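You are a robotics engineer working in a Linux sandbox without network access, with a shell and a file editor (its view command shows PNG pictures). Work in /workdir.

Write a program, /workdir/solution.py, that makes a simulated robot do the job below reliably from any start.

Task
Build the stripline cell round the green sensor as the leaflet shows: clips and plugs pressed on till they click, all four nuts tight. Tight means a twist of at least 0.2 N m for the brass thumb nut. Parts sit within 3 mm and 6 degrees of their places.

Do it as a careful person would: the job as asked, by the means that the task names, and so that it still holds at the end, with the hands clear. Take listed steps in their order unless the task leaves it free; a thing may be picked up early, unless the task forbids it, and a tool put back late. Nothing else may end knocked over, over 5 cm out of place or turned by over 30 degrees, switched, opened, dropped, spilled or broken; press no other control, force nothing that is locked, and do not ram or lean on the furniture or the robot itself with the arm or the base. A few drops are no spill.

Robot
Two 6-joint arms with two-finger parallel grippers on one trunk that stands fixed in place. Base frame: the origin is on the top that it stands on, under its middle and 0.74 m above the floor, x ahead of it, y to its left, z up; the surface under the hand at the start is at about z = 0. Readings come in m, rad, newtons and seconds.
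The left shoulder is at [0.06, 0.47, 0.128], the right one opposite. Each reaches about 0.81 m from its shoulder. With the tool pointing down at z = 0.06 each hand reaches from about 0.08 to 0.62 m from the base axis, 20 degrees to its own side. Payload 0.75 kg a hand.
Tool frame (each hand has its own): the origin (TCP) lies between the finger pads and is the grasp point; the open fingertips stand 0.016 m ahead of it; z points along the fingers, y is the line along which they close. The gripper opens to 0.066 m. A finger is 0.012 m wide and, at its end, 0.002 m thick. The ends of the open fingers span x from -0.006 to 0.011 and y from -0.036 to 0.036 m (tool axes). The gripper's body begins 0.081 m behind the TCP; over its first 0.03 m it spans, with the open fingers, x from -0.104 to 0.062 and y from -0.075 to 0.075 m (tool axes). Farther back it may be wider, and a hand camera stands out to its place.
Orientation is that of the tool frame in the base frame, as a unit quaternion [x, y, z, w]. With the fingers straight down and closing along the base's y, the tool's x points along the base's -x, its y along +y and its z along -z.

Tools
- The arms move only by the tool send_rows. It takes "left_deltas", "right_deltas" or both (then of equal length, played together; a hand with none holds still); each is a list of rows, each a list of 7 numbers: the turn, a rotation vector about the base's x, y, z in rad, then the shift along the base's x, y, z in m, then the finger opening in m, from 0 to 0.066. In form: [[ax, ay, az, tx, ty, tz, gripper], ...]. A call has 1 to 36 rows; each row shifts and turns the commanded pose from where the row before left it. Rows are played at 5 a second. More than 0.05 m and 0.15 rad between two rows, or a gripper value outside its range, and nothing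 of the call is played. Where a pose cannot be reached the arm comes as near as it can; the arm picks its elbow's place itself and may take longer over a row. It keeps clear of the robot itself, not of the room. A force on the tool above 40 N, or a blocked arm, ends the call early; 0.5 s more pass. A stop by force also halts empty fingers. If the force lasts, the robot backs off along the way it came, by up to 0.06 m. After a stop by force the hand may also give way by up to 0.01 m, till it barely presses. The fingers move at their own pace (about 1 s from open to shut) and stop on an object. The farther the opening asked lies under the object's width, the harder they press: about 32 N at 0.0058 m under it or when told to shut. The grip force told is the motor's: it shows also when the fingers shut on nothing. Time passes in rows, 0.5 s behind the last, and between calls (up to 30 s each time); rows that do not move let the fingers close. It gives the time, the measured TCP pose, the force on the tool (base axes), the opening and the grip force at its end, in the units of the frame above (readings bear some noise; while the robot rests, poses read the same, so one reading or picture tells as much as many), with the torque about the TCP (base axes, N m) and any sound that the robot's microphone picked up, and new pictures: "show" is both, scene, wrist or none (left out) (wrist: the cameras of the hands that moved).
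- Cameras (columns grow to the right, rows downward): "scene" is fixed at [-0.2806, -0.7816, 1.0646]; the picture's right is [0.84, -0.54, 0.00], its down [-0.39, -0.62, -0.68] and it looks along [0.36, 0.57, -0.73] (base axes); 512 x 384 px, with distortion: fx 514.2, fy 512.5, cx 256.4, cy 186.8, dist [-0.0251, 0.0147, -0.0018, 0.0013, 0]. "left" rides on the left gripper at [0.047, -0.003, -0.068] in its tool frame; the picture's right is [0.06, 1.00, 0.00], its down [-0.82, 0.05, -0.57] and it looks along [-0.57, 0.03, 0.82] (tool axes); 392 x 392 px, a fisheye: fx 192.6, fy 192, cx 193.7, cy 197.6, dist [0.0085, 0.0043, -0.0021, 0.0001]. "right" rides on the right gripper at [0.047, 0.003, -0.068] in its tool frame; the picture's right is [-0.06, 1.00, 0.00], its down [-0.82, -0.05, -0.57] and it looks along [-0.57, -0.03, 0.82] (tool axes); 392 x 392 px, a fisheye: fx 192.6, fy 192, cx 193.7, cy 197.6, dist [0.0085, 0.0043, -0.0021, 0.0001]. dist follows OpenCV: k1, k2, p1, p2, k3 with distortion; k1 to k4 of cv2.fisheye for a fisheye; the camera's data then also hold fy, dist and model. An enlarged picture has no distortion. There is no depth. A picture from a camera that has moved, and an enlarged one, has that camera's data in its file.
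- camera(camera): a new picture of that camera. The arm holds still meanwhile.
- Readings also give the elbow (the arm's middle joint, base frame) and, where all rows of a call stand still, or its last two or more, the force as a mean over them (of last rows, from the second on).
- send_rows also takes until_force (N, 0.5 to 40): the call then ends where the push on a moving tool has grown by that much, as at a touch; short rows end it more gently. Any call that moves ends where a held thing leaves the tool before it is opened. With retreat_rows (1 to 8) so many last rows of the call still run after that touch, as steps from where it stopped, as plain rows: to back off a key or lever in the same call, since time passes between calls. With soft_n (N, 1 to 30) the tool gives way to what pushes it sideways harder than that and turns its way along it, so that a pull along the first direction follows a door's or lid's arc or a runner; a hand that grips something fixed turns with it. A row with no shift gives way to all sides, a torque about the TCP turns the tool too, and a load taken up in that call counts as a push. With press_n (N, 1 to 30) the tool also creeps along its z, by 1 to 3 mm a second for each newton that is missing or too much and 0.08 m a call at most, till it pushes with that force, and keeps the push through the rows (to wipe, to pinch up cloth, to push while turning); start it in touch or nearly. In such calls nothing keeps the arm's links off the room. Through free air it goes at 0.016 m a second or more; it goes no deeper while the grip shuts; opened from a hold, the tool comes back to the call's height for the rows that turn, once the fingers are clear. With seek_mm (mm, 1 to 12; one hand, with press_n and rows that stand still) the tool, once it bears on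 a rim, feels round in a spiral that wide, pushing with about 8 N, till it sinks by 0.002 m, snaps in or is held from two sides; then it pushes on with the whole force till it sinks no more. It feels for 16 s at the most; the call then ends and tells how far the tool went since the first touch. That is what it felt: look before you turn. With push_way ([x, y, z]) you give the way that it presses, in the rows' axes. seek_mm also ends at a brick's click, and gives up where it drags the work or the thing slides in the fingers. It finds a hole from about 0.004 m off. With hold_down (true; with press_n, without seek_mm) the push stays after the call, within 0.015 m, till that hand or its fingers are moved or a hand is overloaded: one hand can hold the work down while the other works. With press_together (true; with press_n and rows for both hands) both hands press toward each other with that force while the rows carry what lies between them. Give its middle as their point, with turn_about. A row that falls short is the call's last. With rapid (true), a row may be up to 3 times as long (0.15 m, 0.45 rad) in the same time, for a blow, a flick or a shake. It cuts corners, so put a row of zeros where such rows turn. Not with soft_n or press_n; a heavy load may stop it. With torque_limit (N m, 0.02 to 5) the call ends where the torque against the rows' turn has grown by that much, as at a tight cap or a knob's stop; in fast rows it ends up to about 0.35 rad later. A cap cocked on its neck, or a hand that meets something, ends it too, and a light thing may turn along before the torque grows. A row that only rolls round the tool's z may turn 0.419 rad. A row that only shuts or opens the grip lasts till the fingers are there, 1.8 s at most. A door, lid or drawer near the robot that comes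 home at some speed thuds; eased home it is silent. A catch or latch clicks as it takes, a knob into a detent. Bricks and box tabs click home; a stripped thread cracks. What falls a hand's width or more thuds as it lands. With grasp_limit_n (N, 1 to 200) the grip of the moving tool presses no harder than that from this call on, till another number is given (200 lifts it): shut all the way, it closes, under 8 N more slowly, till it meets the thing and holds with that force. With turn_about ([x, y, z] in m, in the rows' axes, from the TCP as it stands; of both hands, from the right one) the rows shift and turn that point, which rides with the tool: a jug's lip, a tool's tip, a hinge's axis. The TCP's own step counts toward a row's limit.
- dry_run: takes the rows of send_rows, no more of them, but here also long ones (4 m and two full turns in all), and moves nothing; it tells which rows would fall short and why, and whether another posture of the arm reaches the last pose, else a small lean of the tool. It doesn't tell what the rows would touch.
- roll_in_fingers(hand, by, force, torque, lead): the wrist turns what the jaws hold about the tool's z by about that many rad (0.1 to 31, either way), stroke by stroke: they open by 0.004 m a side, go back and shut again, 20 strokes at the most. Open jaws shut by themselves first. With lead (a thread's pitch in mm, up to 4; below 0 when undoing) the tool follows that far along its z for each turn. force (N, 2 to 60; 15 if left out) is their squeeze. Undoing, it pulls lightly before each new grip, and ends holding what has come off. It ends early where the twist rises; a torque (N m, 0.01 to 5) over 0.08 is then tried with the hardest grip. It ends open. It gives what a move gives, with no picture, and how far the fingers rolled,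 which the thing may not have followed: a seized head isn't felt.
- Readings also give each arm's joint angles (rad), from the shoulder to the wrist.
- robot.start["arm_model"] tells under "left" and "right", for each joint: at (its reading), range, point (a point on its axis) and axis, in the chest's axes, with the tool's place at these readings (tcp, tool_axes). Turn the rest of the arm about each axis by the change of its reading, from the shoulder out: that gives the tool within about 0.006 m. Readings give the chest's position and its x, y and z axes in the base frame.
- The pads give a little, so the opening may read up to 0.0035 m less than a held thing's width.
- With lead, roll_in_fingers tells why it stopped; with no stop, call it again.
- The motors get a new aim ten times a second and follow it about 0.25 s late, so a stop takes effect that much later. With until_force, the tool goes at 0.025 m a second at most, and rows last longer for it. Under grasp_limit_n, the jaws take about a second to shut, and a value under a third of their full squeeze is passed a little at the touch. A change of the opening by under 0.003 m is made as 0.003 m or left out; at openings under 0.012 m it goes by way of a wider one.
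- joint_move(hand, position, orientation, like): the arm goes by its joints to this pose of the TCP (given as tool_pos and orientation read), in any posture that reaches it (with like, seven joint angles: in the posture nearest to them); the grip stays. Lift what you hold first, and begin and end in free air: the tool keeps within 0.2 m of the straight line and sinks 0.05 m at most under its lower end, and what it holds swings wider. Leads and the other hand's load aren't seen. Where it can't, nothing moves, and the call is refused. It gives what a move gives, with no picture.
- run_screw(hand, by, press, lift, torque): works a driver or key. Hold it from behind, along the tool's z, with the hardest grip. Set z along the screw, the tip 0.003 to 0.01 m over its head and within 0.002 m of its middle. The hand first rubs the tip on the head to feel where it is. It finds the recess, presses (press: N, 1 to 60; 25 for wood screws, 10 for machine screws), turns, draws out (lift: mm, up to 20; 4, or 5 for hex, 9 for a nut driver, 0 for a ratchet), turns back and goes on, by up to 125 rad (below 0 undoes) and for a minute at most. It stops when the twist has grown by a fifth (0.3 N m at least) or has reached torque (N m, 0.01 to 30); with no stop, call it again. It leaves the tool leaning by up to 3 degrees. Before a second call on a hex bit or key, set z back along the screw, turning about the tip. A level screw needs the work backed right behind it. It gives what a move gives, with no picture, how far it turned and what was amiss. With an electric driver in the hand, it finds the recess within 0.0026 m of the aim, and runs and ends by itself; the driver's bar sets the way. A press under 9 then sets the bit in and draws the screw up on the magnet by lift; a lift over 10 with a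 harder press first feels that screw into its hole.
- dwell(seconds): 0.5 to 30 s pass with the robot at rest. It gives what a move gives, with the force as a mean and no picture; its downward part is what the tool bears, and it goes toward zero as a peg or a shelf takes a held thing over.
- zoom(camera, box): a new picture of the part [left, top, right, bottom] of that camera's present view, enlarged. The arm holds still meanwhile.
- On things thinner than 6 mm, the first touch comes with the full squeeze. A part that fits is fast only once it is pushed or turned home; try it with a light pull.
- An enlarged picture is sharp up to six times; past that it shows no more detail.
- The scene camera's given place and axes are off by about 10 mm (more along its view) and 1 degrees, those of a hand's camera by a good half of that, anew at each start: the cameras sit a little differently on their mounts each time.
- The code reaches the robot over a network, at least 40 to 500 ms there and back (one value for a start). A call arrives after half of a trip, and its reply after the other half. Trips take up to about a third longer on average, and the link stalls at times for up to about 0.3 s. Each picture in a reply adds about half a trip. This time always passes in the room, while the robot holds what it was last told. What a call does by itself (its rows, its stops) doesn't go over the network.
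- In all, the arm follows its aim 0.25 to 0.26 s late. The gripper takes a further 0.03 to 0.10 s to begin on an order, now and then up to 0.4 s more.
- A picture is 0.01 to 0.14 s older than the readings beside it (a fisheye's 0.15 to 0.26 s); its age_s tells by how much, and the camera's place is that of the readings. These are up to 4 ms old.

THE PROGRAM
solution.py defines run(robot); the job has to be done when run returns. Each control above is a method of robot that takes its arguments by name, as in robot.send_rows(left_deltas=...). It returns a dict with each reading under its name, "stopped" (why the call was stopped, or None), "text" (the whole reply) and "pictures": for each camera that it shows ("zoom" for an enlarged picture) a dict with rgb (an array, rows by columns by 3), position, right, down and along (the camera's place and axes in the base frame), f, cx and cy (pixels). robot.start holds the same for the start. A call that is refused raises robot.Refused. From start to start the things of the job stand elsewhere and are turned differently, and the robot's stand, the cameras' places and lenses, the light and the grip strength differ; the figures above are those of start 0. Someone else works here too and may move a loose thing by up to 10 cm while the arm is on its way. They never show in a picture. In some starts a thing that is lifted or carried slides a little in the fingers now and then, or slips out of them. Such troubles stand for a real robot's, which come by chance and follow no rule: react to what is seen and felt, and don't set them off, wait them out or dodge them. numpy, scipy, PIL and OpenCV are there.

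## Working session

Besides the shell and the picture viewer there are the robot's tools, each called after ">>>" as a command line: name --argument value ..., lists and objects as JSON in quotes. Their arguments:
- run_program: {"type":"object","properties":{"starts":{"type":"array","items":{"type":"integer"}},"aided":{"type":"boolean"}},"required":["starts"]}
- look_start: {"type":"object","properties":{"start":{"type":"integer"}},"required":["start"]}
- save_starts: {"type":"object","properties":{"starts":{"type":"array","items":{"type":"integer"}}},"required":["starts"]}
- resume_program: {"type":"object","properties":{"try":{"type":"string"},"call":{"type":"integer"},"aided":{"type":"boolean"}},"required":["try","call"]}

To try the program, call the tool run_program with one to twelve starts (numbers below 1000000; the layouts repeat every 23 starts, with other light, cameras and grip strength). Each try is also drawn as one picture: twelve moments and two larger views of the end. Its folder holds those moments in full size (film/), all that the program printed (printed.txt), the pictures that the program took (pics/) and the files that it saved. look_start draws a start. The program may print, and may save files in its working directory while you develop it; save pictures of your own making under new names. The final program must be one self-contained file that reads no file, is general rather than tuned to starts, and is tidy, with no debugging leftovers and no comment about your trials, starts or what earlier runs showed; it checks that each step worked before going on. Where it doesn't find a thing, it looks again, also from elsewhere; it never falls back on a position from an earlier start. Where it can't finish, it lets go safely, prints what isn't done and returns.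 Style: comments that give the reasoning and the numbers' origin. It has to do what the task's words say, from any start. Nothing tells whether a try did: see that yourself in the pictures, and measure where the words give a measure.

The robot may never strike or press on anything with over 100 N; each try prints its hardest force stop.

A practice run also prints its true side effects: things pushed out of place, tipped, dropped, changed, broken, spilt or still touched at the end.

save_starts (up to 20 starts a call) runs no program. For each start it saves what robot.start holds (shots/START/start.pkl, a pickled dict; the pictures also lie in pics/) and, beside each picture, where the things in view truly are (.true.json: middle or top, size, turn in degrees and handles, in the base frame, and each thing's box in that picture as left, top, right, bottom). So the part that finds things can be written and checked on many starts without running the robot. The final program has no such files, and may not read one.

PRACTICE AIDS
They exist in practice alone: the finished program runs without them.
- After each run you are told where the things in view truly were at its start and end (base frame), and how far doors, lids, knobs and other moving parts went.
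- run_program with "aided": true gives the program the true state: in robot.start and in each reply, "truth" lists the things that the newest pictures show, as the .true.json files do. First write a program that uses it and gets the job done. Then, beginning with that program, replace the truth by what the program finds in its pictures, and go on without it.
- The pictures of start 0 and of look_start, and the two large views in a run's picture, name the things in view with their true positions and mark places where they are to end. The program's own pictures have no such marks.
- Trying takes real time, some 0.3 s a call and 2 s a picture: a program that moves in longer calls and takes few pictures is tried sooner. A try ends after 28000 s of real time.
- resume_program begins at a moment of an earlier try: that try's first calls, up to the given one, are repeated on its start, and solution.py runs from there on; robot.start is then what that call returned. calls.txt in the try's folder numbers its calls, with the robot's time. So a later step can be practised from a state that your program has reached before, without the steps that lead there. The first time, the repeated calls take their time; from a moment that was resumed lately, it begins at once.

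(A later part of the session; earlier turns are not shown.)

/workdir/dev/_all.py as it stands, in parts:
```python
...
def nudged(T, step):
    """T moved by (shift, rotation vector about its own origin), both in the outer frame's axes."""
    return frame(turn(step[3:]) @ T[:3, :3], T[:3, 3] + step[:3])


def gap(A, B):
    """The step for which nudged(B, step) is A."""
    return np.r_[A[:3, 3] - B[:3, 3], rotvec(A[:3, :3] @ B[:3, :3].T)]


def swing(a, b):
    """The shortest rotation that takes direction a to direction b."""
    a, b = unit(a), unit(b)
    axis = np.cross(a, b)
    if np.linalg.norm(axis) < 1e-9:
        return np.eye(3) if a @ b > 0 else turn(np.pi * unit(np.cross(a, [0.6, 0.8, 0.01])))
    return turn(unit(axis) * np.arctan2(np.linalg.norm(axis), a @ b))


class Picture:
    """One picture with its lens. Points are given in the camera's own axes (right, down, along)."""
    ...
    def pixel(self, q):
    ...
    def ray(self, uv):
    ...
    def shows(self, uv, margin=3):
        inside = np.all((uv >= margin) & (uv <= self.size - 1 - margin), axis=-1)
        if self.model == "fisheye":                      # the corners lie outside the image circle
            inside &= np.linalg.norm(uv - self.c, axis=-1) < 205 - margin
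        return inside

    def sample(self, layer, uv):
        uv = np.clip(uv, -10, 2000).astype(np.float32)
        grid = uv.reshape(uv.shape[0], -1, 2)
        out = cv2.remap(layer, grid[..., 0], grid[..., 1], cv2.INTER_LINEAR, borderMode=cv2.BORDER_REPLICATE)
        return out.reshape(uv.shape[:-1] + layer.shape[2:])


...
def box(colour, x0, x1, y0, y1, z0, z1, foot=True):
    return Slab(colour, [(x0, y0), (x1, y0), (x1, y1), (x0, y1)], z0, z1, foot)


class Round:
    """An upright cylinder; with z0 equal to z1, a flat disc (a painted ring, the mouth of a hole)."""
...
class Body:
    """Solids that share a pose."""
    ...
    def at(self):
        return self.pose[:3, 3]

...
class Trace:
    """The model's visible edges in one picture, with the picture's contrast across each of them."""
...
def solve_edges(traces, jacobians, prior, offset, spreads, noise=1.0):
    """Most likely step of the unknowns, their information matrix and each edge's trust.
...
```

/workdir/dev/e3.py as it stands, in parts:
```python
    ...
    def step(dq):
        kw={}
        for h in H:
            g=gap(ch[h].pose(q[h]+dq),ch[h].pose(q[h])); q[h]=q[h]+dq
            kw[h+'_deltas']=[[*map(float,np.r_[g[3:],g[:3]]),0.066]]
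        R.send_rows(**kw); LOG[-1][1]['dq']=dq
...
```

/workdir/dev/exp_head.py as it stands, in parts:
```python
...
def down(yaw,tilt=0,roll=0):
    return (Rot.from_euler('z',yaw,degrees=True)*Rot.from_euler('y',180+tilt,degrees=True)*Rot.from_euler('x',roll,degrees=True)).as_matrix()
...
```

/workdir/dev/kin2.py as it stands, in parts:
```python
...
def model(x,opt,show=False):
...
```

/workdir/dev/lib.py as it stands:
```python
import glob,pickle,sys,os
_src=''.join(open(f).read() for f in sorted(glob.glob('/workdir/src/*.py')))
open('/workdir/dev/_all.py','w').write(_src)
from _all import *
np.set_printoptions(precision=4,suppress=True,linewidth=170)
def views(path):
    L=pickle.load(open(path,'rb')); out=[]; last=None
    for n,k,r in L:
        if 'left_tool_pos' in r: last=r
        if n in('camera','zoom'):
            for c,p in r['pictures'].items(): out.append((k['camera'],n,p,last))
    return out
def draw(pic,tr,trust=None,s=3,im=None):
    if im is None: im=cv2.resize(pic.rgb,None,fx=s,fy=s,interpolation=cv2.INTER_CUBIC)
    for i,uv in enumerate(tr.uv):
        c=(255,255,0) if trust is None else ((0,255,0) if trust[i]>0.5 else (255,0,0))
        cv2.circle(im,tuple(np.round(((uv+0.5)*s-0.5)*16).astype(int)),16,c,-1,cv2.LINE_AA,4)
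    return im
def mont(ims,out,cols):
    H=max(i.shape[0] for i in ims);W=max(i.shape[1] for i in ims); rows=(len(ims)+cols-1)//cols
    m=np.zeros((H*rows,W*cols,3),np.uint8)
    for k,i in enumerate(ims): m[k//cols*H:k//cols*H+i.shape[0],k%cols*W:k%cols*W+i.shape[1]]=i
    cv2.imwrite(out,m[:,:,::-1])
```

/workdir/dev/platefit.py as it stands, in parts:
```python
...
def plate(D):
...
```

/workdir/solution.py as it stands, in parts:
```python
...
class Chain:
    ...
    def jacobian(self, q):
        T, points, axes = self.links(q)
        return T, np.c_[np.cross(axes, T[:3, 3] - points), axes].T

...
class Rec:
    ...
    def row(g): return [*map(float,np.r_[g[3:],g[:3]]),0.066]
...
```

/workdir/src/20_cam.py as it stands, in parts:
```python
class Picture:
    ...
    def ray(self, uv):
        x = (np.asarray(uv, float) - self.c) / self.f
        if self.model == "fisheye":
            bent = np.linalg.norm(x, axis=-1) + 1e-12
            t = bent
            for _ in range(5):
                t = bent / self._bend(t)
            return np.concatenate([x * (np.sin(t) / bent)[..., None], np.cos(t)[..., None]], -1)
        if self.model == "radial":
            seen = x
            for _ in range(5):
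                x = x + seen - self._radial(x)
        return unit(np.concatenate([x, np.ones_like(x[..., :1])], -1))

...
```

```bash
cd /workdir; python -c "import scipy,numpy,cv2;print(scipy.__version__,numpy.__version__,cv2.__version__)"
cat > src/10_geom.py <<'EOF'
import numpy as np
import cv2
from scipy.spatial import ConvexHull
from scipy.spatial.transform import Rotation


# ---------------------------------------------------------------------------------------------
# Poses are 4 x 4 matrices, alone or stacked. Lengths are in metres and angles in radians.

X, Y, Z = np.eye(3)
MM, DEG = 0.001, np.pi / 180
norm = np.linalg.norm


def unit(v):
    v = np.asarray(v, float)
    return v / np.maximum(norm(v, axis=-1, keepdims=True), 1e-12)


def turn(vector):
    return Rotation.from_rotvec(np.array(vector, float)).as_matrix()


def about(axis, angle):
    return turn(np.multiply.outer(angle, axis))


def frame(R=np.eye(3), p=np.zeros(3)):
    T = np.zeros(np.broadcast_shapes(np.shape(R)[:-2], np.shape(p)[:-1]) + (4, 4))
    T[..., :3, :3], T[..., :3, 3], T[..., 3, 3] = R, p, 1
    return T


def flat(x, y, z=0.0, yaw=0.0):
    return frame(about(Z, yaw), [x, y, z])


def inverse(T):
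    back = np.swapaxes(T[..., :3, :3], -1, -2)
    return frame(back, -(back @ T[..., :3, 3:])[..., 0])


def apply(T, points):
    return np.asarray(points, float) @ T[:3, :3].T + T[:3, 3]


def shifted(T, step):
    return frame(T[..., :3, :3], T[..., :3, 3] + step)


def nudged(T, step):
    """T moved by (shift, rotation vector about its own origin), both in the outer frame's axes."""
    return frame(turn(step[..., 3:]) @ T[..., :3, :3], T[..., :3, 3] + step[..., :3])


def gap(A, B):
    """The step for which nudged(B, step) is A."""
    R = A[..., :3, :3] @ np.swapaxes(B[..., :3, :3], -1, -2)
    return np.concatenate([A[..., :3, 3] - B[..., :3, 3], Rotation.from_matrix(R).as_rotvec()], -1)


def yaw_of(T):
    return np.arctan2(T[1, 0], T[0, 0])


def wrap(angle, period=2 * np.pi):
    return (angle + period / 2) % period - period / 2


def angle_between(a, b):
    return np.arctan2(norm(np.cross(a, b), axis=-1), np.sum(np.multiply(a, b), -1))


def swing(a, b):
    """The shortest rotation that takes direction a to direction b."""
    axis = np.cross(unit(a), unit(b))
    if norm(axis) < 1e-9:
        axis = np.cross(a, [0.6, 0.8, 0.01])
    return about(unit(axis), angle_between(a, b))


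def certainty(*sigmas):
    """Information matrix of independent errors."""
    return np.diag(1 / np.hstack(sigmas) ** 2)


def derivative(function, x, h=1e-6):
    """The function's value at x and its Jacobian there."""
    value = function(x)
    return value, np.stack([(function(x + h * e) - value) / h for e in np.eye(len(x))], -1)
EOF
cat > src/50_kin.py <<'EOF'


# ---------------------------------------------------------------------------------------------
# Kinematics

JOINTS = [0, 1, 3, 4, 5, 6]                              # the third of the seven readings is no joint


class Chain:
    """The arm as its motors know it: waist, shoulder, elbow, and a wrist whose three axes meet."""

    def __init__(self, model, chest):
        shoulder, elbow, wrist = np.array(model["point"])[[1, 3, 5]]
        self.shoulder = shoulder + chest
        self.lengths = norm(elbow - shoulder), norm(wrist - elbow), norm(model["tcp"] - wrist)
        self.limits = np.array(model["range"])[JOINTS]
        sense = model["axis"][0][2]                      # the left arm is the right one's mirror image
        self.senses = np.array([sense, 1, 1, sense, 1, sense])
        outward = about(Z, sense * model["at"][0]) @ X
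        self.bend = np.arctan2((elbow - shoulder) @ outward, (elbow - shoulder)[2]) - model["at"][1]

    def links(self, q):
        """Elbow, wrist and tool pose."""
        a = np.moveaxis(q * self.senses, -1, 0)
        waist = about(Z, a[0])
        elbow = self.shoulder + self.lengths[0] * (waist @ about(Y, a[1] + self.bend))[..., 2]
        forearm = waist @ about(Y, a[1] + a[2])
        wrist = elbow + self.lengths[1] * forearm[..., 2]
        R = forearm @ about(Z, a[3]) @ about(Y, a[4]) @ about(Z, a[5])
        return elbow, wrist, frame(R, wrist + self.lengths[2] * R[..., 2])

    def pose(self, q):
        return self.links(q)[2]

    def solve(self, T):
        """Joint angles with the elbow up and the wrist bent down. Out of reach, the elbow is straight."""
        upper, fore, hand = self.lengths
        d = T[..., :3, 3] - hand * T[..., :3, 2] - self.shoulder
        waist, out, far = np.arctan2(d[..., 1], d[..., 0]), np.hypot(d[..., 0], d[..., 1]), norm(d, axis=-1)
        first = np.arctan2(out, d[..., 2]) - np.arccos(np.clip((upper**2 + far**2 - fore**2) / (2 * upper * far), -1, 1))
        second = np.arctan2(out - upper * np.sin(first), d[..., 2] - upper * np.cos(first))
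        W = np.swapaxes(about(Z, waist) @ about(Y, second), -1, -2) @ T[..., :3, :3]
        return self.senses * np.stack([waist, first - self.bend, second - first + self.bend,
                                       np.arctan2(W[..., 1, 2], W[..., 0, 2]), np.arccos(np.clip(W[..., 2, 2], -1, 1)),
                                       np.arctan2(W[..., 2, 1], -W[..., 2, 0])], -1)

    def room(self, q):
        """How far the joints are from their ends, a stretched elbow or a straight wrist (rad; below 0: beyond)."""
        ends = np.minimum(q - self.limits[:, 0], self.limits[:, 1] - q).min(-1) - 0.03
        return np.min([ends, q[..., 2] - self.bend - 0.3, q[..., 4] - 0.3, 2.0 - np.abs(q[..., 3])], 0)

    def angles_read(self, angles, position, orientation):
        """The joint readings are rounded to 1 mrad; the position, read to 0.1 mm, refines them."""
        q = np.array(angles)[JOINTS]
        read = frame(Rotation.from_quat(orientation).as_matrix(), position)
        misses = gap(self.pose(q + 1e-5 * np.eye(7, 6, -1)), read) / np.repeat([0.08 * MM, 0.0008], 3)
        J = (misses[1:] - misses[0]).T / 1e-5
        return q - np.linalg.solve(J.T @ J + np.eye(6) / 0.0005**2, J.T @ misses[0])


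class Bent:
    """The arm as it truly is: the chain with its errors, which are learnt from views of the base plate."""
    # Standard deviations: joint zeros; the base's shift and tilt; joint scales; sag of the shoulder,
    # elbow and wrist for each metre of lever; the hand's shift and turn on the wrist.
    SIGMAS = np.r_[0.03, 0.02, 0.02, 0.07, 0.05, 0.03, [3 * MM] * 3, 0.01, 0.01, 0.001,
                   [0.005] * 5, 0.01, 0.01, 0.02, 0.7 * MM, 0.7 * MM, 1.5 * MM, 0.003, 0.003, 0.001]
    MIDDLE = np.array([1.0, 0.4, 1.2, 0.0, 1.5])        # a posture over the bench

    def __init__(self, chain, errors=np.zeros(len(SIGMAS))):
        self.chain, self.errors = chain, errors
        self.base = nudged(frame(p=chain.shoulder), errors[6:12]) @ frame(p=-chain.shoulder)
        self.hand = nudged(frame(), errors[20:26])

    def _slip(self, q):
        e = self.errors
        slip = np.zeros_like(q) + e[:6]
        slip[..., :5] += e[12:17] * (q[..., :5] - self.MIDDLE)
        pitches = np.stack([q[..., 1] + self.chain.bend, q[..., 1] + q[..., 2], q[..., 1] + q[..., 2] + q[..., 4]], -1)
        levers = np.cumsum((np.sin(pitches) * self.chain.lengths)[..., ::-1], -1)[..., ::-1]
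        slip[..., [1, 2, 4]] += e[17:20] * levers
        return slip

    def pose(self, q):
        return self.base @ self.chain.pose(q + self._slip(q)) @ self.hand

    def solve(self, T):
        true = self.chain.solve(inverse(self.base) @ T @ inverse(self.hand))
        return true - self._slip(true - self._slip(true))
EOF
sed -i 's/np.linalg.norm/norm/g' src/20_cam.py src/30_solids.py src/40_fit.py
cat > dev/t1.py <<'EOF'
from lib import *
import time
for path in ['../runs/005_start1/log.pkl']:
  L=pickle.load(open(path,'rb')); S=L[0][2]
  for h in('left','right'):
    ch=Chain(S['arm_model'][h],np.array([0,0,0.128])); print(ch.lengths,ch.bend)
    E=[];D=[]
    for n,k,r in L:
        if h+'_tool_pos' in r:
            q=np.array(r[h+'_joint angles'])[JOINTS]; T=frame(Rotation.from_quat(r[h+'_orientation']).as_matrix(),r[h+'_tool_pos'])
            E.append(gap(ch.pose(q),T)); q2=ch.angles_read(r[h+'_joint angles'],r[h+'_tool_pos'],r[h+'_orientation']); D.append(q2-q)
            assert np.allclose(ch.solve(ch.pose(q)),q)
    print(np.mean(E,0)*1000,np.std(E,0)*1000,np.mean(D,0)*1000,np.std(D,0)*1000)
    b=Bent(ch,np.random.randn(26)*Bent.SIGMAS); t=time.time(); print(b.solve(b.pose(q))-q,time.time()-t)
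for s in range(20):
    S=pickle.load(open(f'../shots/{s}/start.pkl','rb'))
    print(s,S['chest position'],S['left_tool_pos'],S['right_tool_pos'],[(np.round(c.lengths,4),round(c.bend,4),c.shoulder) for c in [Chain(S['arm_model']['left'],np.zeros(3))]])
EOF
cd dev; python t1.py
```

```text
1.16.1 2.3.5 4.12.0
(np.float64(0.30589378875681666), np.float64(0.29998433292423793), np.float64(0.19975419895461527)) 0.19586058593201605
[-0.0135  0.0084 -0.0869 -0.1949  0.3423 -1.1316] [0.2487 0.2153 0.337  1.1714 1.046  1.1557] [-0.1251 -0.0877 -0.2159 -0.0644 -0.0344  0.275 ] [0.4695 0.5376 0.5021 0.3576 0.4233 0.2968]
[ 0.  0.  0. -0.  0.  0.] 0.00022721290588378906
(np.float64(0.30590760042862614), np.float64(0.2999850329599795), np.float64(0.19973509956940466)) 0.1960361294062543
[-0.0243 -0.1155 -0.066  -0.625   0.4766  0.8923] [0.2027 0.1764 0.2712 0.998  0.8783 0.9098] [ 0.0371 -0.0772 -0.1576  0.2525 -0.1556  0.2616] [0.4393 0.4396 0.3756 0.3483 0.2497 0.2063]
[-0. -0. -0.  0. -0. -0.] 0.0002307891845703125
0 [-0.0001, -0.0002, 0.1281] [0.2873, -0.001, 0.2088] [0.3083, -0.3522, 0.3189] [(array([0.3059, 0.3   , 0.1998]), np.float64(0.1959), array([0.06, 0.47, 0.  ]))]
1 [-0.0001, -0.0002, 0.128] [0.2872, -0.0006, 0.2093] [0.3194, -0.2698, 0.2913] [(array([0.3059, 0.3   , 0.1998]), np.float64(0.1959), array([0.06, 0.47, 0.  ]))]
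2 [0.0001, -0.0001, 0.1281] [0.3957, 0.4685, 0.2425] [0.3187, -0.2704, 0.2491] [(array([0.3058, 0.3   , 0.1997]), np.float64(0.196), array([0.06, 0.47, 0.  ]))]
3 [0.0, 0.0001, 0.1279] [0.2879, -0.0095, 0.2107] [0.3472, -0.3155, 0.2473] [(array([0.3059, 0.3   , 0.1997]), np.float64(0.1959), array([0.06, 0.47, 0.  ]))]
4 [-0.0002, -0.0001, 0.1282] [0.3511, 0.0287, 0.2087] [0.3106, -0.2811, 0.3255] [(array([0.3059, 0.3   , 0.1998]), np.float64(0.1959), array([0.06, 0.47, 0.  ]))]
5 [0.0001, -0.0001, 0.128] [0.2869, -0.0103, 0.2089] [0.3716, -0.3468, 0.2661] [(array([0.3059, 0.2999, 0.1998]), np.float64(0.1959), array([0.06, 0.47, 0.  ]))]
6 [0.0, -0.0001, 0.1281] [0.3433, 0.0785, 0.2101] [0.3017, -0.1827, 0.2493] [(array([0.3059, 0.3   , 0.1997]), np.float64(0.1957), array([0.06, 0.47, 0.  ]))]
7 [0.0, 0.0001, 0.128] [0.3477, 0.0539, 0.2093] [0.3, -0.1866, 0.2703] [(array([0.3059, 0.2999, 0.1998]), np.float64(0.1959), array([0.06, 0.47, 0.  ]))]
8 [-0.0001, 0.0, 0.1278] [0.3496, 0.0441, 0.2095] [0.2916, -0.2007, 0.2912] [(array([0.3059, 0.3   , 0.1997]), np.float64(0.1959), array([0.06, 0.47, 0.  ]))]
9 [-0.0, 0.0001, 0.128] [0.3463, 0.0653, 0.2098] [0.3451, -0.2354, 0.238] [(array([0.3059, 0.3001, 0.1998]), np.float64(0.1958), array([0.06, 0.47, 0.  ]))]
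10 [-0.0001, 0.0001, 0.1279] [0.3464, 0.0642, 0.2094] [0.3169, -0.2738, 0.2747] [(array([0.3059, 0.3   , 0.1998]), np.float64(0.1959), array([0.06, 0.47, 0.  ]))]
11 [-0.0, -0.0, 0.1279] [0.3507, 0.0313, 0.209] [0.4136, -0.3521, 0.212] [(array([0.3059, 0.2999, 0.1998]), np.float64(0.1961), array([0.06, 0.47, 0.  ]))]
12 [0.0003, 0.0, 0.128] [0.342, 0.0852, 0.2099] [0.3579, -0.2157, 0.2345] [(array([0.3059, 0.3   , 0.1998]), np.float64(0.1959), array([0.06, 0.47, 0.  ]))]
13 [0.0, 0.0001, 0.1281] [0.3501, 0.0407, 0.2092] [0.3134, -0.2771, 0.319] [(array([0.3059, 0.3   , 0.1998]), np.float64(0.1959), array([0.06, 0.47, 0.  ]))]
14 [-0.0001, -0.0, 0.1279] [0.2874, 0.009, 0.2093] [0.316, -0.2745, 0.3249] [(array([0.3058, 0.3001, 0.1998]), np.float64(0.1959), array([0.06, 0.47, 0.  ]))]
15 [-0.0001, 0.0001, 0.1281] [0.2875, -0.0032, 0.2093] [0.2637, -0.4054, 0.2819] [(array([0.3059, 0.2999, 0.1998]), np.float64(0.1958), array([0.06, 0.47, 0.  ]))]
16 [0.0001, 0.0, 0.1279] [0.3473, 0.0582, 0.209] [0.2692, -0.2302, 0.3091] [(array([0.3059, 0.2999, 0.1998]), np.float64(0.1959), array([0.06, 0.47, 0.  ]))]
17 [-0.0, 0.0001, 0.1279] [0.342, 0.0847, 0.2099] [0.3252, -0.2635, 0.2833] [(array([0.3059, 0.3   , 0.1997]), np.float64(0.196), array([0.06, 0.47, 0.  ]))]
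18 [-0.0, -0.0001, 0.128] [0.2874, -0.0094, 0.209] [0.3213, -0.2683, 0.2987] [(array([0.3059, 0.3   , 0.1997]), np.float64(0.196), array([0.06, 0.47, 0.  ]))]
19 [-0.0001, -0.0002, 0.128] [0.3494, 0.0418, 0.209] [0.408, -0.2815, 0.2121] [(array([0.3058, 0.3   , 0.1998]), np.float64(0.1959), array([0.06, 0.47, 0.  ]))]
```

```bash
cd /workdir; cat > src/35_parts.py <<'EOF'


# ---------------------------------------------------------------------------------------------
# The kit. Its measures were taken from enlarged pictures.

PLATE_TOP = 8 * MM
JACK_Y, PIN_Y, STUD_X, STUD_Y = 140 * MM, 90 * MM, 56 * MM, 52 * MM
JACK_TOP, PIN_TOP, STUD_TOP = 20 * MM, 52.5 * MM, 95.5 * MM


def plate_solids():
    """The base plate: x across it, y along it toward the blue jack."""
    solids = [box("plate", -0.075, 0.075, -0.165, 0.165, 0, PLATE_TOP, foot=False)]
    for s, colour in ((1, "blue"), (-1, "red")):
        solids += [Round(colour, 15.5 * MM, PLATE_TOP, PLATE_TOP, 0, s * JACK_Y),
                   Round("steel", 9 * MM, PLATE_TOP, JACK_TOP, 0, s * JACK_Y, rims=(False, True)),
                   Round("brass", 2.5 * MM, PLATE_TOP, PIN_TOP, 0, s * PIN_Y),
                   box("white", -0.022, 0.022, *sorted((s * 0.029, s * 0.032)), PLATE_TOP, 0.013, foot=False)]
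        for u in (1, -1):
            solids += [Round("steel", 2.5 * MM, PLATE_TOP, STUD_TOP, u * STUD_X, s * STUD_Y),
                       box("white", *sorted((u * 0.019, u * 0.022)), *sorted((s * 0.012, s * 0.029)),
                           PLATE_TOP, 0.013, foot=False)]
    return solids
EOF
cat > src/60_arm.py <<'EOF'


# ---------------------------------------------------------------------------------------------
# Moving an arm and looking with it

OPEN = 0.066
CHEST = np.array([0, 0, 0.128])


def pointing(yaw, lean=np.zeros(3)):
    """Tool axes with the fingers down, turned about the vertical, then by the rotation vector `lean`."""
    return turn(lean) @ about(Z, yaw) @ about(Y, np.pi)


class Arm:
    # Friction lets each joint rest this far to either side of its command (measured by small reversals).
    PLAY = np.array([4, 10, 8, 3, 2, 4]) * 0.001

    def __init__(self, robot, side):
        self.robot, self.side = robot, side
        self.sign = 1 if side == "left" else -1
        self.chain = Chain(robot.start["arm_model"][side], CHEST)
        self.bent = Bent(self.chain)
        self.trim = frame()                              # what the last look found the model to be off by, here
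        self.lag = np.zeros(6)                           # command minus joint angle
        self.grip = OPEN
        self.note(robot.start)
        first = Picture(robot.start["pictures"][side])
        self.mount = fit_mount(first, inverse(self.chain.pose(self.q)) @ first.told, self.width)

    def note(self, reply):
        def read(name):
            return reply[f"{self.side}_{name}"]
        self.q = self.chain.angles_read(read("joint angles"), read("tool_pos"), read("orientation"))
        self.width, self.force = read("gripper_width"), np.array(read("wrist_force"))
        return reply

    @property
    def pose(self):
        return self.trim @ self.bent.pose(self.q)

    def solve(self, T):
        return self.bent.solve(inverse(self.trim) @ T)

    def send(self, rows, **options):
        rows = [[*map(float, np.r_[row[3:], row[:3]]), float(self.grip)] for row in rows]
        return self.note(self.robot.send_rows(**{f"{self.side}_deltas": rows}, **options))

    def follow(self, path, rest=0, **options):
        """Pass through these joint angles, a row for each, and take up the play of each joint that turns back."""
        start, lag, ahead, commands = self.q, self.lag, self.q, [self.q + self.lag]
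        for q in path:
            moves = np.abs(q - ahead) > 0.0006           # about the readings' own error
            lag = np.where(moves, self.PLAY * np.sign(q - ahead), lag)
            ahead = np.where(moves, q, ahead)
            commands.append(q + lag)
        poses = self.chain.pose(np.array(commands))
        rows = list(gap(poses[1:], poses[:-1])) + [np.zeros(6)] * rest
        for i in range(0, len(rows), 36):
            reply = self.send(rows[i:i + 36], **options)
            if reply["stopped"]:
                break
        self.lag = np.clip(commands[-1] - self.q, -self.PLAY, self.PLAY)
        return reply

    def line(self, T, step=0.02, **options):
        """Go straight to T, by `step` a row."""
        start = self.pose
        way = gap(T, start)
        n = int(np.ceil(max(norm(way[:3]) / step, norm(way[3:]) / 0.1, 1)))
        return self.follow(self.solve(nudged(start, np.outer(np.arange(1, n + 1) / n, way))), **options)

    def joint_path(self, corners):
        """Joint angles along straight stretches between the corners, in rows of 35 mm and 0.11 rad at most."""
        path = []
        for a, b in zip(corners, corners[1:]):
            fine = np.linspace(a, b, 9)
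            poses = self.chain.pose(fine)
            steps = gap(poses[1:], poses[:-1])
            n = 8 * max(norm(steps[:, :3], axis=1).max() / 0.035, norm(steps[:, 3:], axis=1).max() / 0.11)
            path += list(np.linspace(a, b, int(n) + 2)[1:])
        return np.array(path)

    def look(self):
        return View(self.robot.camera(camera=self.side)["pictures"][self.side], self)

    def zoom(self, view, points):
        """An enlarged picture of the region round these points."""
        uv = view.project(points)
        middle = (uv.min(0) + uv.max(0)) / 2
        half = np.clip(0.5 * np.ptp(uv, axis=0).max() + 4, 33, 120)   # more than six times shows nothing new
        middle = np.clip(middle, half, view.size - half)
        region = [int(round(v)) for v in np.r_[middle - half, middle + half]]
        return View(self.robot.zoom(camera=self.side, box=region)["pictures"]["zoom"], self)

    def gaze(self, target, distance, R):
        """The tool pose with axes R that has the target well in view, above the fingers in the picture."""
        eye = target - distance * (R @ unit([-0.15, 0, 1]))
        return frame(R, eye - R @ self.mount[:3, 3])


class View(Picture):
    """A picture with the place of its camera and hand."""

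    def __init__(self, data, arm):
        super().__init__(data)
        self.q, self.tool, self.width = arm.q, arm.pose, arm.width
        self.camera = self.tool @ arm.mount
        dark = (self.rgb.max(2) < 80).astype(np.uint8)
        if self.model == "fisheye":
            dark[:130] = 0
        self.hidden = cv2.dilate(cv2.morphologyEx(dark, cv2.MORPH_OPEN, np.ones((7, 7))), np.ones((9, 9))) > 0

    @property
    def eye(self):
        return self.camera[:3, 3]

    def project(self, points):
        return self.pixel(apply(inverse(self.camera), points))

    def sight(self, uv):
        return self.ray(uv) @ self.camera[:3, :3].T

    def on_level(self, uv, z):
        rays = self.sight(uv)
        return self.eye + rays * ((z - self.eye[2]) / np.minimum(rays[..., 2:], -1e-3))

    def valid(self, uv):
        return ~self.hidden[uv[:, 1].astype(int), uv[:, 0].astype(int)]
EOF
cat > src/65_calib.py <<'EOF'


# ---------------------------------------------------------------------------------------------
# Calibration: the camera against the fingers, and the arm against the base plate

# Edges of a finger that always stand against the bench (mm, tool axes, y from the pad): its tip, the back
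# of its pad and its outer front. Each has the number of samples and the side on which the finger lies.
FINGER_EDGES = [((4.9, 0, 16), (0.5, 0, 16), 5, 1), ((-3.2, 0.5, 10.7), (-25.5, 6.7, -50), 20, 1),
                ((8.8, 2.3, 14.5), (16.6, 19.8, -25), 16, -1)]


def fit_mount(picture, told, width):
    """The camera's true pose in the tool frame, from where the open fingers lie in its picture."""
    points, along, sides = [], [], []
    for s in (1, -1):
        for a, b, n, side in FINGER_EDGES:
            points += list((np.linspace(a, b, n) * MM + Y * width / 2) * [1, s, 1])
            along += [unit(np.subtract(b, a)) * [1, s, 1]] * n
            sides += [s * side] * n
    points, along, sides = np.array(points), np.array(along), np.array(sides)
    grey = picture.soft.mean(2)

    def outline(step):
        into = inverse(nudged(told, step))
        uv = picture.pixel(apply(into, points))
        tangent = unit(picture.pixel(apply(into, points + 1e-4 * along)) - uv)
        return uv, tangent[:, ::-1] * [-1, 1] * sides[:, None]

    def profiles(step, offsets):
        uv, normal = outline(step)
        return picture.sample(grey, uv[:, None] + offsets[:, None] * normal[:, None])

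    # The mount may be 11 mm off, many pixels, so it is first sought on a grid.
    grid = np.mgrid[-12:12.1:1.5, -9:9.1:1.5, -15:15.1:3].reshape(3, -1).T * MM
    step = max((np.r_[shift, 0, 0, 0] for shift in grid),
               key=lambda s: np.clip(np.diff(profiles(s, np.array([-2.5, 2.5]))), -2, 2).sum())
    prior = certainty([5 * MM] * 3, [0.005] * 3)
    for reach in (8, 6, 4, 3, 2, 2):
        offsets = np.arange(-reach - 2, reach + 2.1, 0.5)
        levels = profiles(step, offsets)
        rise = np.gradient(levels, axis=1)
        best = 4 + (rise[:, 4:-4] * (levels[:, :-8] < 9)).argmax(1)   # 9: the root of a black finger's level
        before, peak, after = (rise[np.arange(len(best)), best + k] for k in (-1, 0, 1))
        found = offsets[best] + 0.25 * np.clip((before - after) / np.minimum(before - 2 * peak + after, -1e-9), -2, 2)
        uv, normal = outline(step)
        _, J = derivative(lambda s: np.sum(outline(s)[0] * normal, 1), step)
        weight = ((peak > 0.15) & picture.shows(uv, 5)) / (1 + (found / (0.2 * reach)) ** 2) / 0.5
        step = step + np.linalg.solve(prior + J.T @ (J * weight[:, None]), J.T @ (weight * found) - prior @ step)
    return nudged(told, step)


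def fit_camera(view, targets, others, camera, sigmas, reach):
    """The camera pose at which the bodies' edges fit the picture, their information on it and their mean trust."""
    prior, guess = certainty([sigmas[0]] * 3, [sigmas[1]] * 3), camera
    for spreads in narrowing(reach):
        trace = Trace(view, camera, targets, others, 2 * spreads[0] + 1, valid=view.valid)
        step, info, trusts = solve_edges([trace], [-trace.jacobian(camera[:3, 3])], prior, gap(camera, guess), spreads)
        camera = nudged(camera, step)
    return camera, info - prior, trusts[0].sum() / (trace.count + 10)


def narrowing(reach):
    """Match windows (px) for round after round, from `reach` down to under a pixel."""
    rounds = []
    while reach > 1.2:
        rounds.append(reach * np.array([1, 0.8, 0.65, 0.55, 0.5]))
        reach /= 2
    return rounds + [np.array([1.2, 1, 0.8, 0.8])]


def ring_pairs(view):
    """Pixels of the red and the blue ring round the jacks: coloured spots with grey plate on all sides."""
    table = np.median(view.log[20:150:3, 80:310:3].reshape(-1, 3), 0)
    red, blue = view.log[..., 0] - view.log[..., 1], view.log[..., 2] - view.log[..., 0]
    lit = view.shows(np.indices(view.size[::-1])[::-1].transpose(1, 2, 0)) & ~view.hidden
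    grey = lit & (np.abs(blue) < 0.25) & (np.abs(red) < 0.2) & (view.log[..., 1] > table[1] - 0.3)
    spots = []
    for mask in (lit & (red > 0.5) & (view.log[..., 1] - view.log[..., 2] < 0.3), lit & (blue > 0.55)):
        count, labels, stats, _ = cv2.connectedComponentsWithStats(mask.astype(np.uint8))
        spots.append([])
        for i in range(1, count):
            if 25 < stats[i, cv2.CC_STAT_AREA] < 3000:
                blob = (labels == i).astype(np.uint8)
                rim = (cv2.dilate(blob, np.ones((9, 9))) > cv2.dilate(blob, np.ones((5, 5))))
                if grey[rim].mean() > 0.5:
                    spots[-1].append(stats[i, :2] + (stats[i, 2:4] - 1) / 2)
    return [(r, b) for r in spots[0] for b in spots[1]]


def sight_plate(view, plate, sigmas):
    """The camera's pose as seen from the plate, with its information; None unless the plate fits well."""
    guesses = [view.camera]
    for pair in ring_pairs(view):
        # The rings' known distance gives the camera's height, and their places its shift and turn.
        red, blue = view.on_level(np.array(pair), PLATE_TOP)
        scale = 2 * JACK_Y / norm(blue - red)
        if 0.8 < scale < 1.25:
            seen = frame(about(Z, np.arctan2(red[0] - blue[0], blue[1] - red[1])),
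                         view.eye + scale * ((red + blue) / 2 - view.eye) - Z * PLATE_TOP)
            guesses.append(plate.pose @ inverse(seen) @ view.camera)
    best = None
    for guess in guesses[::-1]:
        fit = fit_camera(view, [plate], [], guess, sigmas, 8)
        if best is None or fit[2] > best[2]:
            best = fit
        if best[2] > 0.68:
            break
    return best if best[2] > 0.55 else None


class Calibration:
    """All sightings of the plate so far, and the arms' errors and the plate's pose that explain them best."""
    SCATTER = np.diag(np.r_[[0.3 * MM] * 3, [0.0015] * 3] ** 2)      # what the arm model leaves unexplained

    def __init__(self, arms, plate):
        self.arms, self.plate, self.sightings = arms, plate, {arm: [] for arm in arms}

    def add(self, arm, q, camera, info):
        spread = np.linalg.inv(info + certainty([0.05] * 3, [0.3] * 3)) + self.SCATTER
        self.sightings[arm].append((q, inverse(self.plate.pose) @ camera, np.linalg.cholesky(np.linalg.inv(spread)).T))

    def solve(self, free_plate=False):
        n = len(Bent.SIGMAS)
        x = np.concatenate([self.plate.at[:2], [yaw_of(self.plate.pose)]] + [arm.bent.errors for arm in self.arms])
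        prior = certainty([1.0 if free_plate else 1e-7] * 3, *[Bent.SIGMAS] * len(self.arms))
        mean = np.r_[x[:3], np.zeros(len(x) - 3)]
        for _ in range(4 if free_plate else 1):
            info, pull = prior.copy(), prior @ (mean - x)
            for k, arm in enumerate(self.arms):
                if not self.sightings[arm]:
                    continue
                q, seen, whiten = map(np.array, zip(*self.sightings[arm]))

                def misses(v):
                    miss = gap(Bent(arm.chain, v[3:]).pose(q) @ arm.mount, flat(v[0], v[1], 0, v[2]) @ seen)
                    return (whiten @ miss[..., None])[..., 0]
                own = np.r_[0:3, 3 + k * n:3 + (k + 1) * n]
                miss, J = derivative(misses, x[own])
                # A view that is far off the others (over 4 sigma in all) counts for less.
                weight = 1 / np.maximum(1, norm(miss, axis=1) / 4) if not free_plate or _ > 1 else np.ones(len(miss))
                info[np.ix_(own, own)] += np.einsum("v,vij,vik->jk", weight, J, J)
                pull[own] -= np.einsum("v,vij,vi->j", weight, J, miss)
                arm.misses = norm(miss, axis=1)
            x = x + np.linalg.solve(info, pull)
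        self.plate.pose = flat(x[0], x[1], 0, x[2])
        for k, arm in enumerate(self.arms):
            arm.bent = Bent(arm.chain, x[3 + k * n:3 + (k + 1) * n])
EOF
cat > dev/head.py <<'EOF'

# ---- dev harness
import pickle, time, sys, traceback, os
np.set_printoptions(precision=4,suppress=True,linewidth=170)
LOG=[]
def _pack(r):
    r=dict(r)
    if r.get('pictures'):
        r['pictures']={c:{**p,'rgb':cv2.imencode('.png',p['rgb'],[cv2.IMWRITE_PNG_COMPRESSION,1])[1]} for c,p in r['pictures'].items()}
    return r
class Rec:
    def __init__(s,robot):
        s.r=robot; s.start=robot.start; s.Refused=robot.Refused; LOG.append(('start',{},_pack(robot.start)))
    def __getattr__(s,n):
        def f(**k):
            t=time.time()
            try: r=getattr(s.r,n)(**k)
            except s.Refused as e:
                LOG.append((n,k,{'refused':str(e)})); raise
            r['wall']=time.time()-t; LOG.append((n,k,_pack(r))); return r
        return f
def save_log(): pickle.dump(LOG,open('log.pkl','wb'))
EOF
cat > dev/mk.py <<'EOF'
import glob,sys
src=''.join(open(f).read() for f in sorted(glob.glob('/workdir/src/*.py')))
if len(sys.argv)>1:
    src+=open('/workdir/dev/head.py').read()+''.join(open(f'/workdir/dev/{n}.py').read() for n in sys.argv[1:])
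open('/workdir/solution.py','w').write(src); compile(src,'s','exec'); print(len(src.splitlines()),'lines')
EOF
cat >> dev/lib.py <<'EOF'
def load(path):
    L=pickle.load(open(path if path.endswith('.pkl') else f'/workdir/runs/{path}/log.pkl','rb'))
    for n,k,r in L:
        for p in (r.get('pictures') or {}).values():
            if p['rgb'].ndim<3: p['rgb']=cv2.imdecode(p['rgb'],cv2.IMREAD_COLOR)
    return L
class Fake:
    def __init__(s,start): s.start=start
EOF
cat > dev/t2.py <<'EOF'
from lib import *
import time
L=load('005_start1'); R=Fake(L[0][2]); t=time.time()
arms={h:Arm(R,h) for h in('left','right')}; print(time.time()-t)
for a in arms.values(): print(a.mount[:3,3])
plate=Body('plate',plate_solids(),flat(0.26,0)); cal=Calibration(list(arms.values()),plate)
for n,k,r in L:
    if 'left_tool_pos' in r:
        for a in arms.values(): a.note(r)
    if n=='camera':
        a=arms[k['camera']]; v=View(r['pictures'][a.side],a); t=time.time(); pr=ring_pairs(v); f=sight_plate(v,plate,(0.02,0.1))
        if f is None: print('none',len(pr)); continue
        g=gap(f[0],v.camera); t1=time.time()-t; cal.add(a,v.q,f[0],f[1]); cal.solve(True); print(a.side,len(pr),round(f[2],2),(g[:3]*1000).round(1),np.degrees(g[3:]).round(2),plate.at[:2],a.misses[-1].round(1),round(t1,2),round(time.time()-t,2))
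for a in arms.values(): print(a.bent.errors/Bent.SIGMAS, a.misses)
EOF
cd dev; python t2.py
```

```text
0.4225013256072998
[ 0.0444 -0.0015 -0.0577]
[ 0.0445 -0.0025 -0.0607]
left 1 0.78 [-17.5  31.1   7.6] [-0.89  6.21  0.95] [ 0.2606 -0.033 ] 0.1 0.05 0.07
left 0 0.79 [-1.1  1.3 -1.3] [-0.47 -0.18 -0.26] [ 0.2604 -0.0323] 0.6 0.04 0.07
left 0 0.8 [-0.4  0.4 -0.3] [-0.11  0.12 -0.07] [ 0.2604 -0.0317] 0.5 0.04 0.06
left 1 0.79 [-1.  -0.2  0. ] [ 0.01  0.04 -0.09] [ 0.2613 -0.0325] 0.8 0.04 0.07
left 3 0.72 [ 0.6 -0.1 -0.6] [-0.04  0.27  0.16] [ 0.261  -0.0332] 1.4 0.04 0.07
left 2 0.78 [ 0.5 -0.1 -0.5] [ 0.07  0.09 -0.07] [ 0.2614 -0.0331] 1.0 0.04 0.06
left 0 0.8 [-0.3  0.   0.1] [-0.07 -0.04 -0.02] [ 0.2616 -0.0328] 0.7 0.04 0.07
left 1 0.74 [ 1.4 -0.6  1.3] [0.05 0.35 0.14] [ 0.261  -0.0335] 2.0 0.04 0.06
left 0 0.8 [-0.6  0.2 -0. ] [-0.09 -0.1  -0.03] [ 0.2612 -0.0335] 0.9 0.04 0.06
left 0 0.72 [-0.1 -0.1  0.1] [-0.19  0.17  0.06] [ 0.2612 -0.0332] 1.7 0.04 0.06
left 0 0.79 [-0.4 -0.7 -0.1] [ 0.11 -0.16  0.11] [ 0.2614 -0.0332] 1.1 0.04 0.06
left 1 0.79 [ 0.4 -0.1 -0.2] [ 0.08  0.12 -0.03] [ 0.2616 -0.0331] 1.0 0.04 0.07
left 0 0.7 [ 0.6  0.2 -0.7] [-0.14  0.23  0.05] [ 0.2616 -0.0329] 1.3 0.04 0.06
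left 0 0.74 [ 0.3  0.2 -0.7] [0.02 0.16 0.15] [ 0.2617 -0.0327] 1.5 0.03 0.06
left 1 0.78 [-0.7 -0.1  0.5] [ 0.11 -0.14 -0.06] [ 0.2618 -0.0329] 1.1 0.04 0.07
left 3 0.79 [ 0.4 -0.6  0.6] [0.13 0.06 0.04] [ 0.2618 -0.033 ] 1.1 0.04 0.06
left 1 0.77 [-1.1  0.4 -0.4] [-0.21 -0.19 -0.  ] [ 0.2616 -0.0325] 1.4 0.04 0.07
left 3 0.76 [ 0.7 -0.2  0.7] [-0.06  0.23  0.02] [ 0.2614 -0.0327] 1.4 0.04 0.07
left 1 0.77 [-0.9  0.5  0.4] [-0.09 -0.12  0.  ] [ 0.2618 -0.0325] 1.6 0.04 0.07
left 0 0.74 [-0.1  0.6 -1.1] [-0.32 -0.03 -0.01] [ 0.2624 -0.0321] 1.4 0.04 0.07
left 2 0.76 [-1.1  0.9 -0.9] [-0.2  -0.14  0.09] [ 0.2622 -0.0318] 1.9 0.05 0.07
left 1 0.79 [ 0.9  0.1 -0. ] [ 0.07  0.14 -0.03] [ 0.2621 -0.0317] 1.4 0.04 0.07
left 0 0.8 [-0.4  0.4  0.2] [-0.07 -0.19 -0.02] [ 0.2621 -0.032 ] 1.5 0.05 0.07
left 0 0.72 [-0.5  0.5 -0.4] [ 0.04 -0.19 -0.1 ] [ 0.2617 -0.0323] 1.2 0.04 0.07
right 3 0.75 [-26.2  -4.8 -10.3] [-2.48 -3.97 -0.72] [ 0.2837 -0.0233] 0.1 0.05 0.09
right 4 0.73 [1.1 0.7 2.1] [ 0.05 -0.21  0.14] [ 0.2821 -0.0231] 0.7 0.08 0.13
right 1 0.77 [-0.9  0.  -0.3] [ 0.12 -0.17 -0.  ] [ 0.2818 -0.0229] 1.1 0.05 0.09
right 0 0.77 [ 0.5  0.1 -0.4] [-0.01  0.04 -0.02] [ 0.2815 -0.0231] 0.6 0.04 0.08
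right 2 0.72 [ 0.5  0.2 -0.1] [ 0.03  0.04 -0.01] [ 0.2815 -0.0234] 0.6 0.05 0.09
right 1 0.79 [-0.2  0.3  0.1] [-0.18  0.01 -0.  ] [ 0.2814 -0.0237] 0.9 0.05 0.09
right 0 0.78 [1.1 0.  0.2] [-0.15  0.24  0.02] [ 0.2813 -0.0233] 1.1 0.04 0.09
right 2 0.78 [-0.4 -0.6 -0.1] [ 0.11 -0.2   0.03] [ 0.2814 -0.0232] 1.4 0.04 0.09
right 2 0.75 [-0.9  0.3 -0.5] [0.11 0.   0.01] [ 0.2814 -0.0232] 1.1 0.04 0.09
right 5 0.77 [-0.6  0.2 -0.3] [-0.04 -0.21 -0.08] [ 0.2814 -0.0232] 1.6 0.16 0.21
right 1 0.75 [0.6 0.7 0.8] [-0.16  0.15 -0.08] [ 0.2815 -0.0231] 1.4 0.07 0.12
right 2 0.77 [ 0.2 -0.1 -0.4] [-0.02 -0.02 -0.03] [ 0.2815 -0.023 ] 0.8 0.08 0.12
right 1 0.8 [ 0.  -0.4  0.1] [ 0.08  0.01 -0.03] [ 0.2815 -0.023 ] 0.6 0.04 0.09
right 4 0.76 [0.2 0.4 0.1] [-0.15  0.07  0.07] [ 0.2815 -0.023 ] 1.2 0.08 0.13
right 2 0.73 [ 0.4 -0.   0.1] [0.01 0.08 0.05] [ 0.2815 -0.0231] 0.8 0.05 0.1
right 2 0.76 [-0.2 -0.3  0.2] [ 0.05 -0.06 -0.01] [ 0.2815 -0.0231] 1.0 0.05 0.09
right 1 0.76 [ 0.3 -0.2  0.3] [0.15 0.06 0.01] [ 0.2815 -0.0231] 1.0 0.05 0.09
right 3 0.78 [-0.5  0.2  0.2] [-0.11 -0.07 -0.04] [ 0.2815 -0.0231] 1.1 0.08 0.13
right 2 0.72 [0.4 0.1 0.2] [-0.08  0.17 -0.01] [ 0.2815 -0.0231] 1.0 0.05 0.1
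right 1 0.73 [1.4 0.7 0.4] [-0.    0.34 -0.01] [ 0.2815 -0.0231] 2.0 0.07 0.12
right 1 0.72 [ 0.2 -0.1 -0.1] [0.03 0.02 0.06] [ 0.2815 -0.0231] 0.5 0.04 0.09
right 3 0.74 [-0.5  0.1 -0.2] [-0.02 -0.21  0.06] [ 0.2816 -0.0231] 1.3 0.08 0.13
right 1 0.78 [-0.1 -0.1  0.3] [-0.02 -0.08  0.02] [ 0.2816 -0.023 ] 0.9 0.08 0.13
[-1.3045  0.0471 -0.6045  1.3115  1.1758 -0.4187  0.2298  0.3421 -1.4881 -0.6593  0.6997  0.0435 -0.8386 -0.2311 -0.3015 -0.1297 -0.5452 -0.2717 -0.7208 -0.4299 -0.2591
  0.3022 -0.4172  0.5685 -0.5333  0.014 ] [1.5954 1.2461 1.3473 0.9971 1.3577 1.3161 0.5958 2.2512 1.0844 1.5152 0.9717 1.1929 1.3875 1.797  1.1532 1.4452 1.3525 1.5689 1.5504 1.4522 1.8813 1.5438 1.4403 1.2582]
[ 0.9255  0.3289  0.242  -0.9418 -0.2088  0.1631 -0.2298 -0.3421 -1.02   -1.3032 -0.7611  0.0308 -0.892  -0.1923 -0.3485 -0.0099 -0.1617 -0.818  -0.1645 -0.2492 -0.235
  0.332  -0.8751  0.5757 -1.1063  0.0054] [0.8676 1.401  1.1671 0.4605 0.7327 1.0189 1.074  1.681  1.2432 1.9001 1.3428 0.8834 0.9532 1.2144 0.6346 0.9463 0.9141 1.1199 0.9507 2.0372 0.5112 1.2474 0.8599]
```

```bash
cd /workdir; cat > dev/x0.py <<'EOF'
def hop(a,T,rest=1):
    q=a.solve(T)
    if a.chain.room(q)<-0.1: print('unreachable',a.side,T[:3,3],q); return False
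    a.follow(a.joint_path([a.q,q]),rest=rest); return True
def park(a): hop(a,frame(pointing(0),[0.3,a.sign*0.46,0.25]))
def basic(robot):
    R=Rec(robot); arms=[Arm(R,h) for h in('left','right')]
    plate=Body('plate',plate_solids(),flat(0.27,0)); cal=Calibration(arms,plate)
    park(arms[1])
    for a in arms:
        s=a.sign
        for i,(x,y,d,yaw,lean) in enumerate([(0,0.03,0.27,0,(0,0,0)),(0,0.02,0.22,-50,(-20,0,0)),(0,0.03,0.22,60,(-10,15,0)),(0,0.05,0.23,0,(-10,-25,0)),(0,0.05,0.22,-110,(0,0,0))]):
            T=a.gaze(apply(plate.pose,[x,s*y,0]),d,pointing(s*yaw*DEG,np.array(lean)*[s,1,s]*DEG))
            if not hop(a,T): continue
            v=a.look(); f=sight_plate(v,plate,(0.02,0.1))
            if f is None: print('no plate',a.side,i); continue
            g=gap(f[0],v.camera); cal.add(a,v.q,f[0],f[1]); cal.solve(True); print(a.side,round(f[2],2),(g[:3]*1000).round(1),np.degrees(g[3:]).round(2),plate.at[:2])
        park(a)
    return R,arms,plate,cal
def keep(arms,plate,extra=None):
    pickle.dump(dict(errors={a.side:a.bent.errors for a in arms},mount={a.side:a.mount for a in arms},plate=plate.pose,extra=extra),open('state.pkl','wb')); save_log()
EOF
cat > dev/x1.py <<'EOF'
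def run(robot):
    R,arms,plate,cal=basic(robot); L,Rt=arms; shots=[]
    def snap(a,tag,pts=None,r=0.02):
        v=a.look(); shots.append((tag,len(LOG)-1,v.camera,L.pose,L.width))
        if pts is not None:
            z=a.zoom(v,np.array(pts)+r*np.r_[np.eye(3),-np.eye(3)]); shots.append((tag,len(LOG)-1,z.camera,L.pose,L.width))
    try:
        # the left hand, seen by the right camera
        hop(Rt,Rt.gaze(np.array([0.3,0.2,0.29]),0.3,pointing(np.pi/2,X*80*DEG)))
        for yaw,g in((0,0.066),(90,0.066),(90,0.0),(45,0.066),(-90,0.066),(-135,0.066)):
            L.grip=g; hop(L,frame(pointing(yaw*DEG),[0.3,0.2,0.22]),rest=5)
            snap(Rt,f'hand{yaw}',L.pose[:3,3]+Z*0.07,0.12)
        hop(L,frame(pointing(-np.pi/2,-X*85*DEG),[0.3,0.12,0.29]),rest=2); snap(Rt,'handfront',L.pose[:3,3]+Y*0.07,0.11)
        park(Rt); park(L)
        # mast and easel
        hop(Rt,Rt.gaze(np.array([0,0,0.15]),0.35,pointing(np.pi/2,X*60*DEG))); snap(Rt,'mast')
        park(Rt)
        hop(Rt,frame(pointing(0),[0.3,-0.25,0.25]))
        # plate details
        for tag,p,r in(('jack',[0,-0.14,0.015],0.018),('pin',[0,-0.09,0.045],0.012),('stud',[-0.056,-0.052,0.088],0.012),('nest',[0,0,0.01],0.04)):
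            p=apply(plate.pose,p)
            for yaw,lean,d in((0,(0,0,0),0.2),(0,(0,-40,0),0.22),(90,(45,0,0),0.22)):
                if tag=='stud': d-=0.07
                if hop(Rt,Rt.gaze(p,d,pointing(yaw*DEG,np.array(lean)*DEG)),rest=2): snap(Rt,tag,p,r)
        park(Rt)
    finally: keep(arms,plate,shots)
EOF
python dev/mk.py x0 x1
```

```text
854 lines
```

>>> run_program --starts '[5]'

```text
start 5: the program ran to its end; ended at 186 s after 88 calls; force stops 0; side effects: none; picture: runs/008_start5/film.png
truly, at the start (base frame, m): pillar middle [0.358, 0.241, 0.044], turned 177.0 degrees; pillar middle [0.355, 0.189, 0.044], turned 177.0 degrees; pillar middle [0.306, 0.244, 0.044], turned 177.0 degrees; pillar middle [0.303, 0.192, 0.044], turned 177.0 degrees; white insulator middle [0.446, 0.241, 0.017], turned 63.0 degrees; white insulator middle [0.079, 0.278, 0.017], turned -163.0 degrees; green sensor middle [0.376, -0.427, 0.009], turned 115.0 degrees; copper strip middle [0.466, 0.073, 0.013], turned -90.0 degrees; cell roof middle [0.468, -0.189, 0.025], turned 87.0 degrees; brass thumb nut middle [0.146, -0.16, 0.009], turned 0.0 degrees; brass thumb nut middle [0.179, -0.26, 0.012], turned 84.0 degrees; brass thumb nut middle [0.06, -0.135, 0.009], turned -54.0 degrees; brass thumb nut middle [0.247, -0.336, 0.012], turned 0.0 degrees; contact clip middle [0.39, 0.01, 0.008], turned 85.0 degrees; contact clip middle [0.114, -0.037, 0.008], turned -138.0 degrees; blue attenuator middle [0.099, -0.3, 0.009], turned -96.0 degrees
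truly, at the end (base frame, m): pillar middle [0.358, 0.241, 0.044], turned 177.0 degrees; pillar middle [0.355, 0.189, 0.044], turned 177.0 degrees; pillar middle [0.306, 0.244, 0.044], turned 177.0 degrees; pillar middle [0.303, 0.192, 0.044], turned 177.0 degrees; white insulator middle [0.446, 0.241, 0.017], turned 63.0 degrees; white insulator middle [0.079, 0.278, 0.017], turned -163.0 degrees; green sensor middle [0.376, -0.427, 0.009], turned 115.0 degrees; copper strip middle [0.466, 0.073, 0.013], turned -90.0 degrees; cell roof middle [0.468, -0.189, 0.025], turned 87.0 degrees; brass thumb nut middle [0.146, -0.16, 0.009], turned 0.0 degrees; brass thumb nut middle [0.179, -0.26, 0.012], turned 84.0 degrees; brass thumb nut middle [0.06, -0.135, 0.009], turned -54.0 degrees; brass thumb nut middle [0.247, -0.336, 0.012], turned 0.0 degrees; contact clip middle [0.39, 0.01, 0.008], turned 85.0 degrees; contact clip middle [0.114, -0.037, 0.008], turned -138.0 degrees; blue attenuator middle [0.099, -0.3, 0.009], turned -96.0 degrees
left 0.8 [-18.2  19.1  -5.6] [-0.8  -1.76 -3.25] [ 0.296  -0.0193]
left 0.78 [-2.4  0.7 -0.5] [-0.38 -0.88  0.58] [ 0.2925 -0.0194]
left 0.81 [0.5 0.9 0.5] [-0.05  0.06 -0.21] [ 0.2916 -0.0207]
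left 0.8 [-0.8 -1.9 -0.1] [ 0.26 -0.3   0.36] [ 0.2914 -0.021 ]
left 0.8 [ 0.6 -0.9  0.3] [ 0.19  0.17 -0.07] [ 0.2909 -0.0195]
right 0.8 [ 8.6 -1.2  0. ] [-0.29  0.85 -1.11] [ 0.2877 -0.0211]
right 0.77 [-0.3 -0.1 -0.4] [0.23 0.22 0.1 ] [ 0.2865 -0.0216]
right 0.8 [0.2 0.4 0.1] [-0.24 -0.08  0.19] [ 0.2859 -0.0213]
right 0.77 [-0.4 -0.1 -1.1] [ 0.2  -0.16 -0.18] [ 0.2852 -0.0214]
right 0.81 [0.9 0.4 0. ] [0.12 0.17 0.19] [ 0.2853 -0.0219]
```

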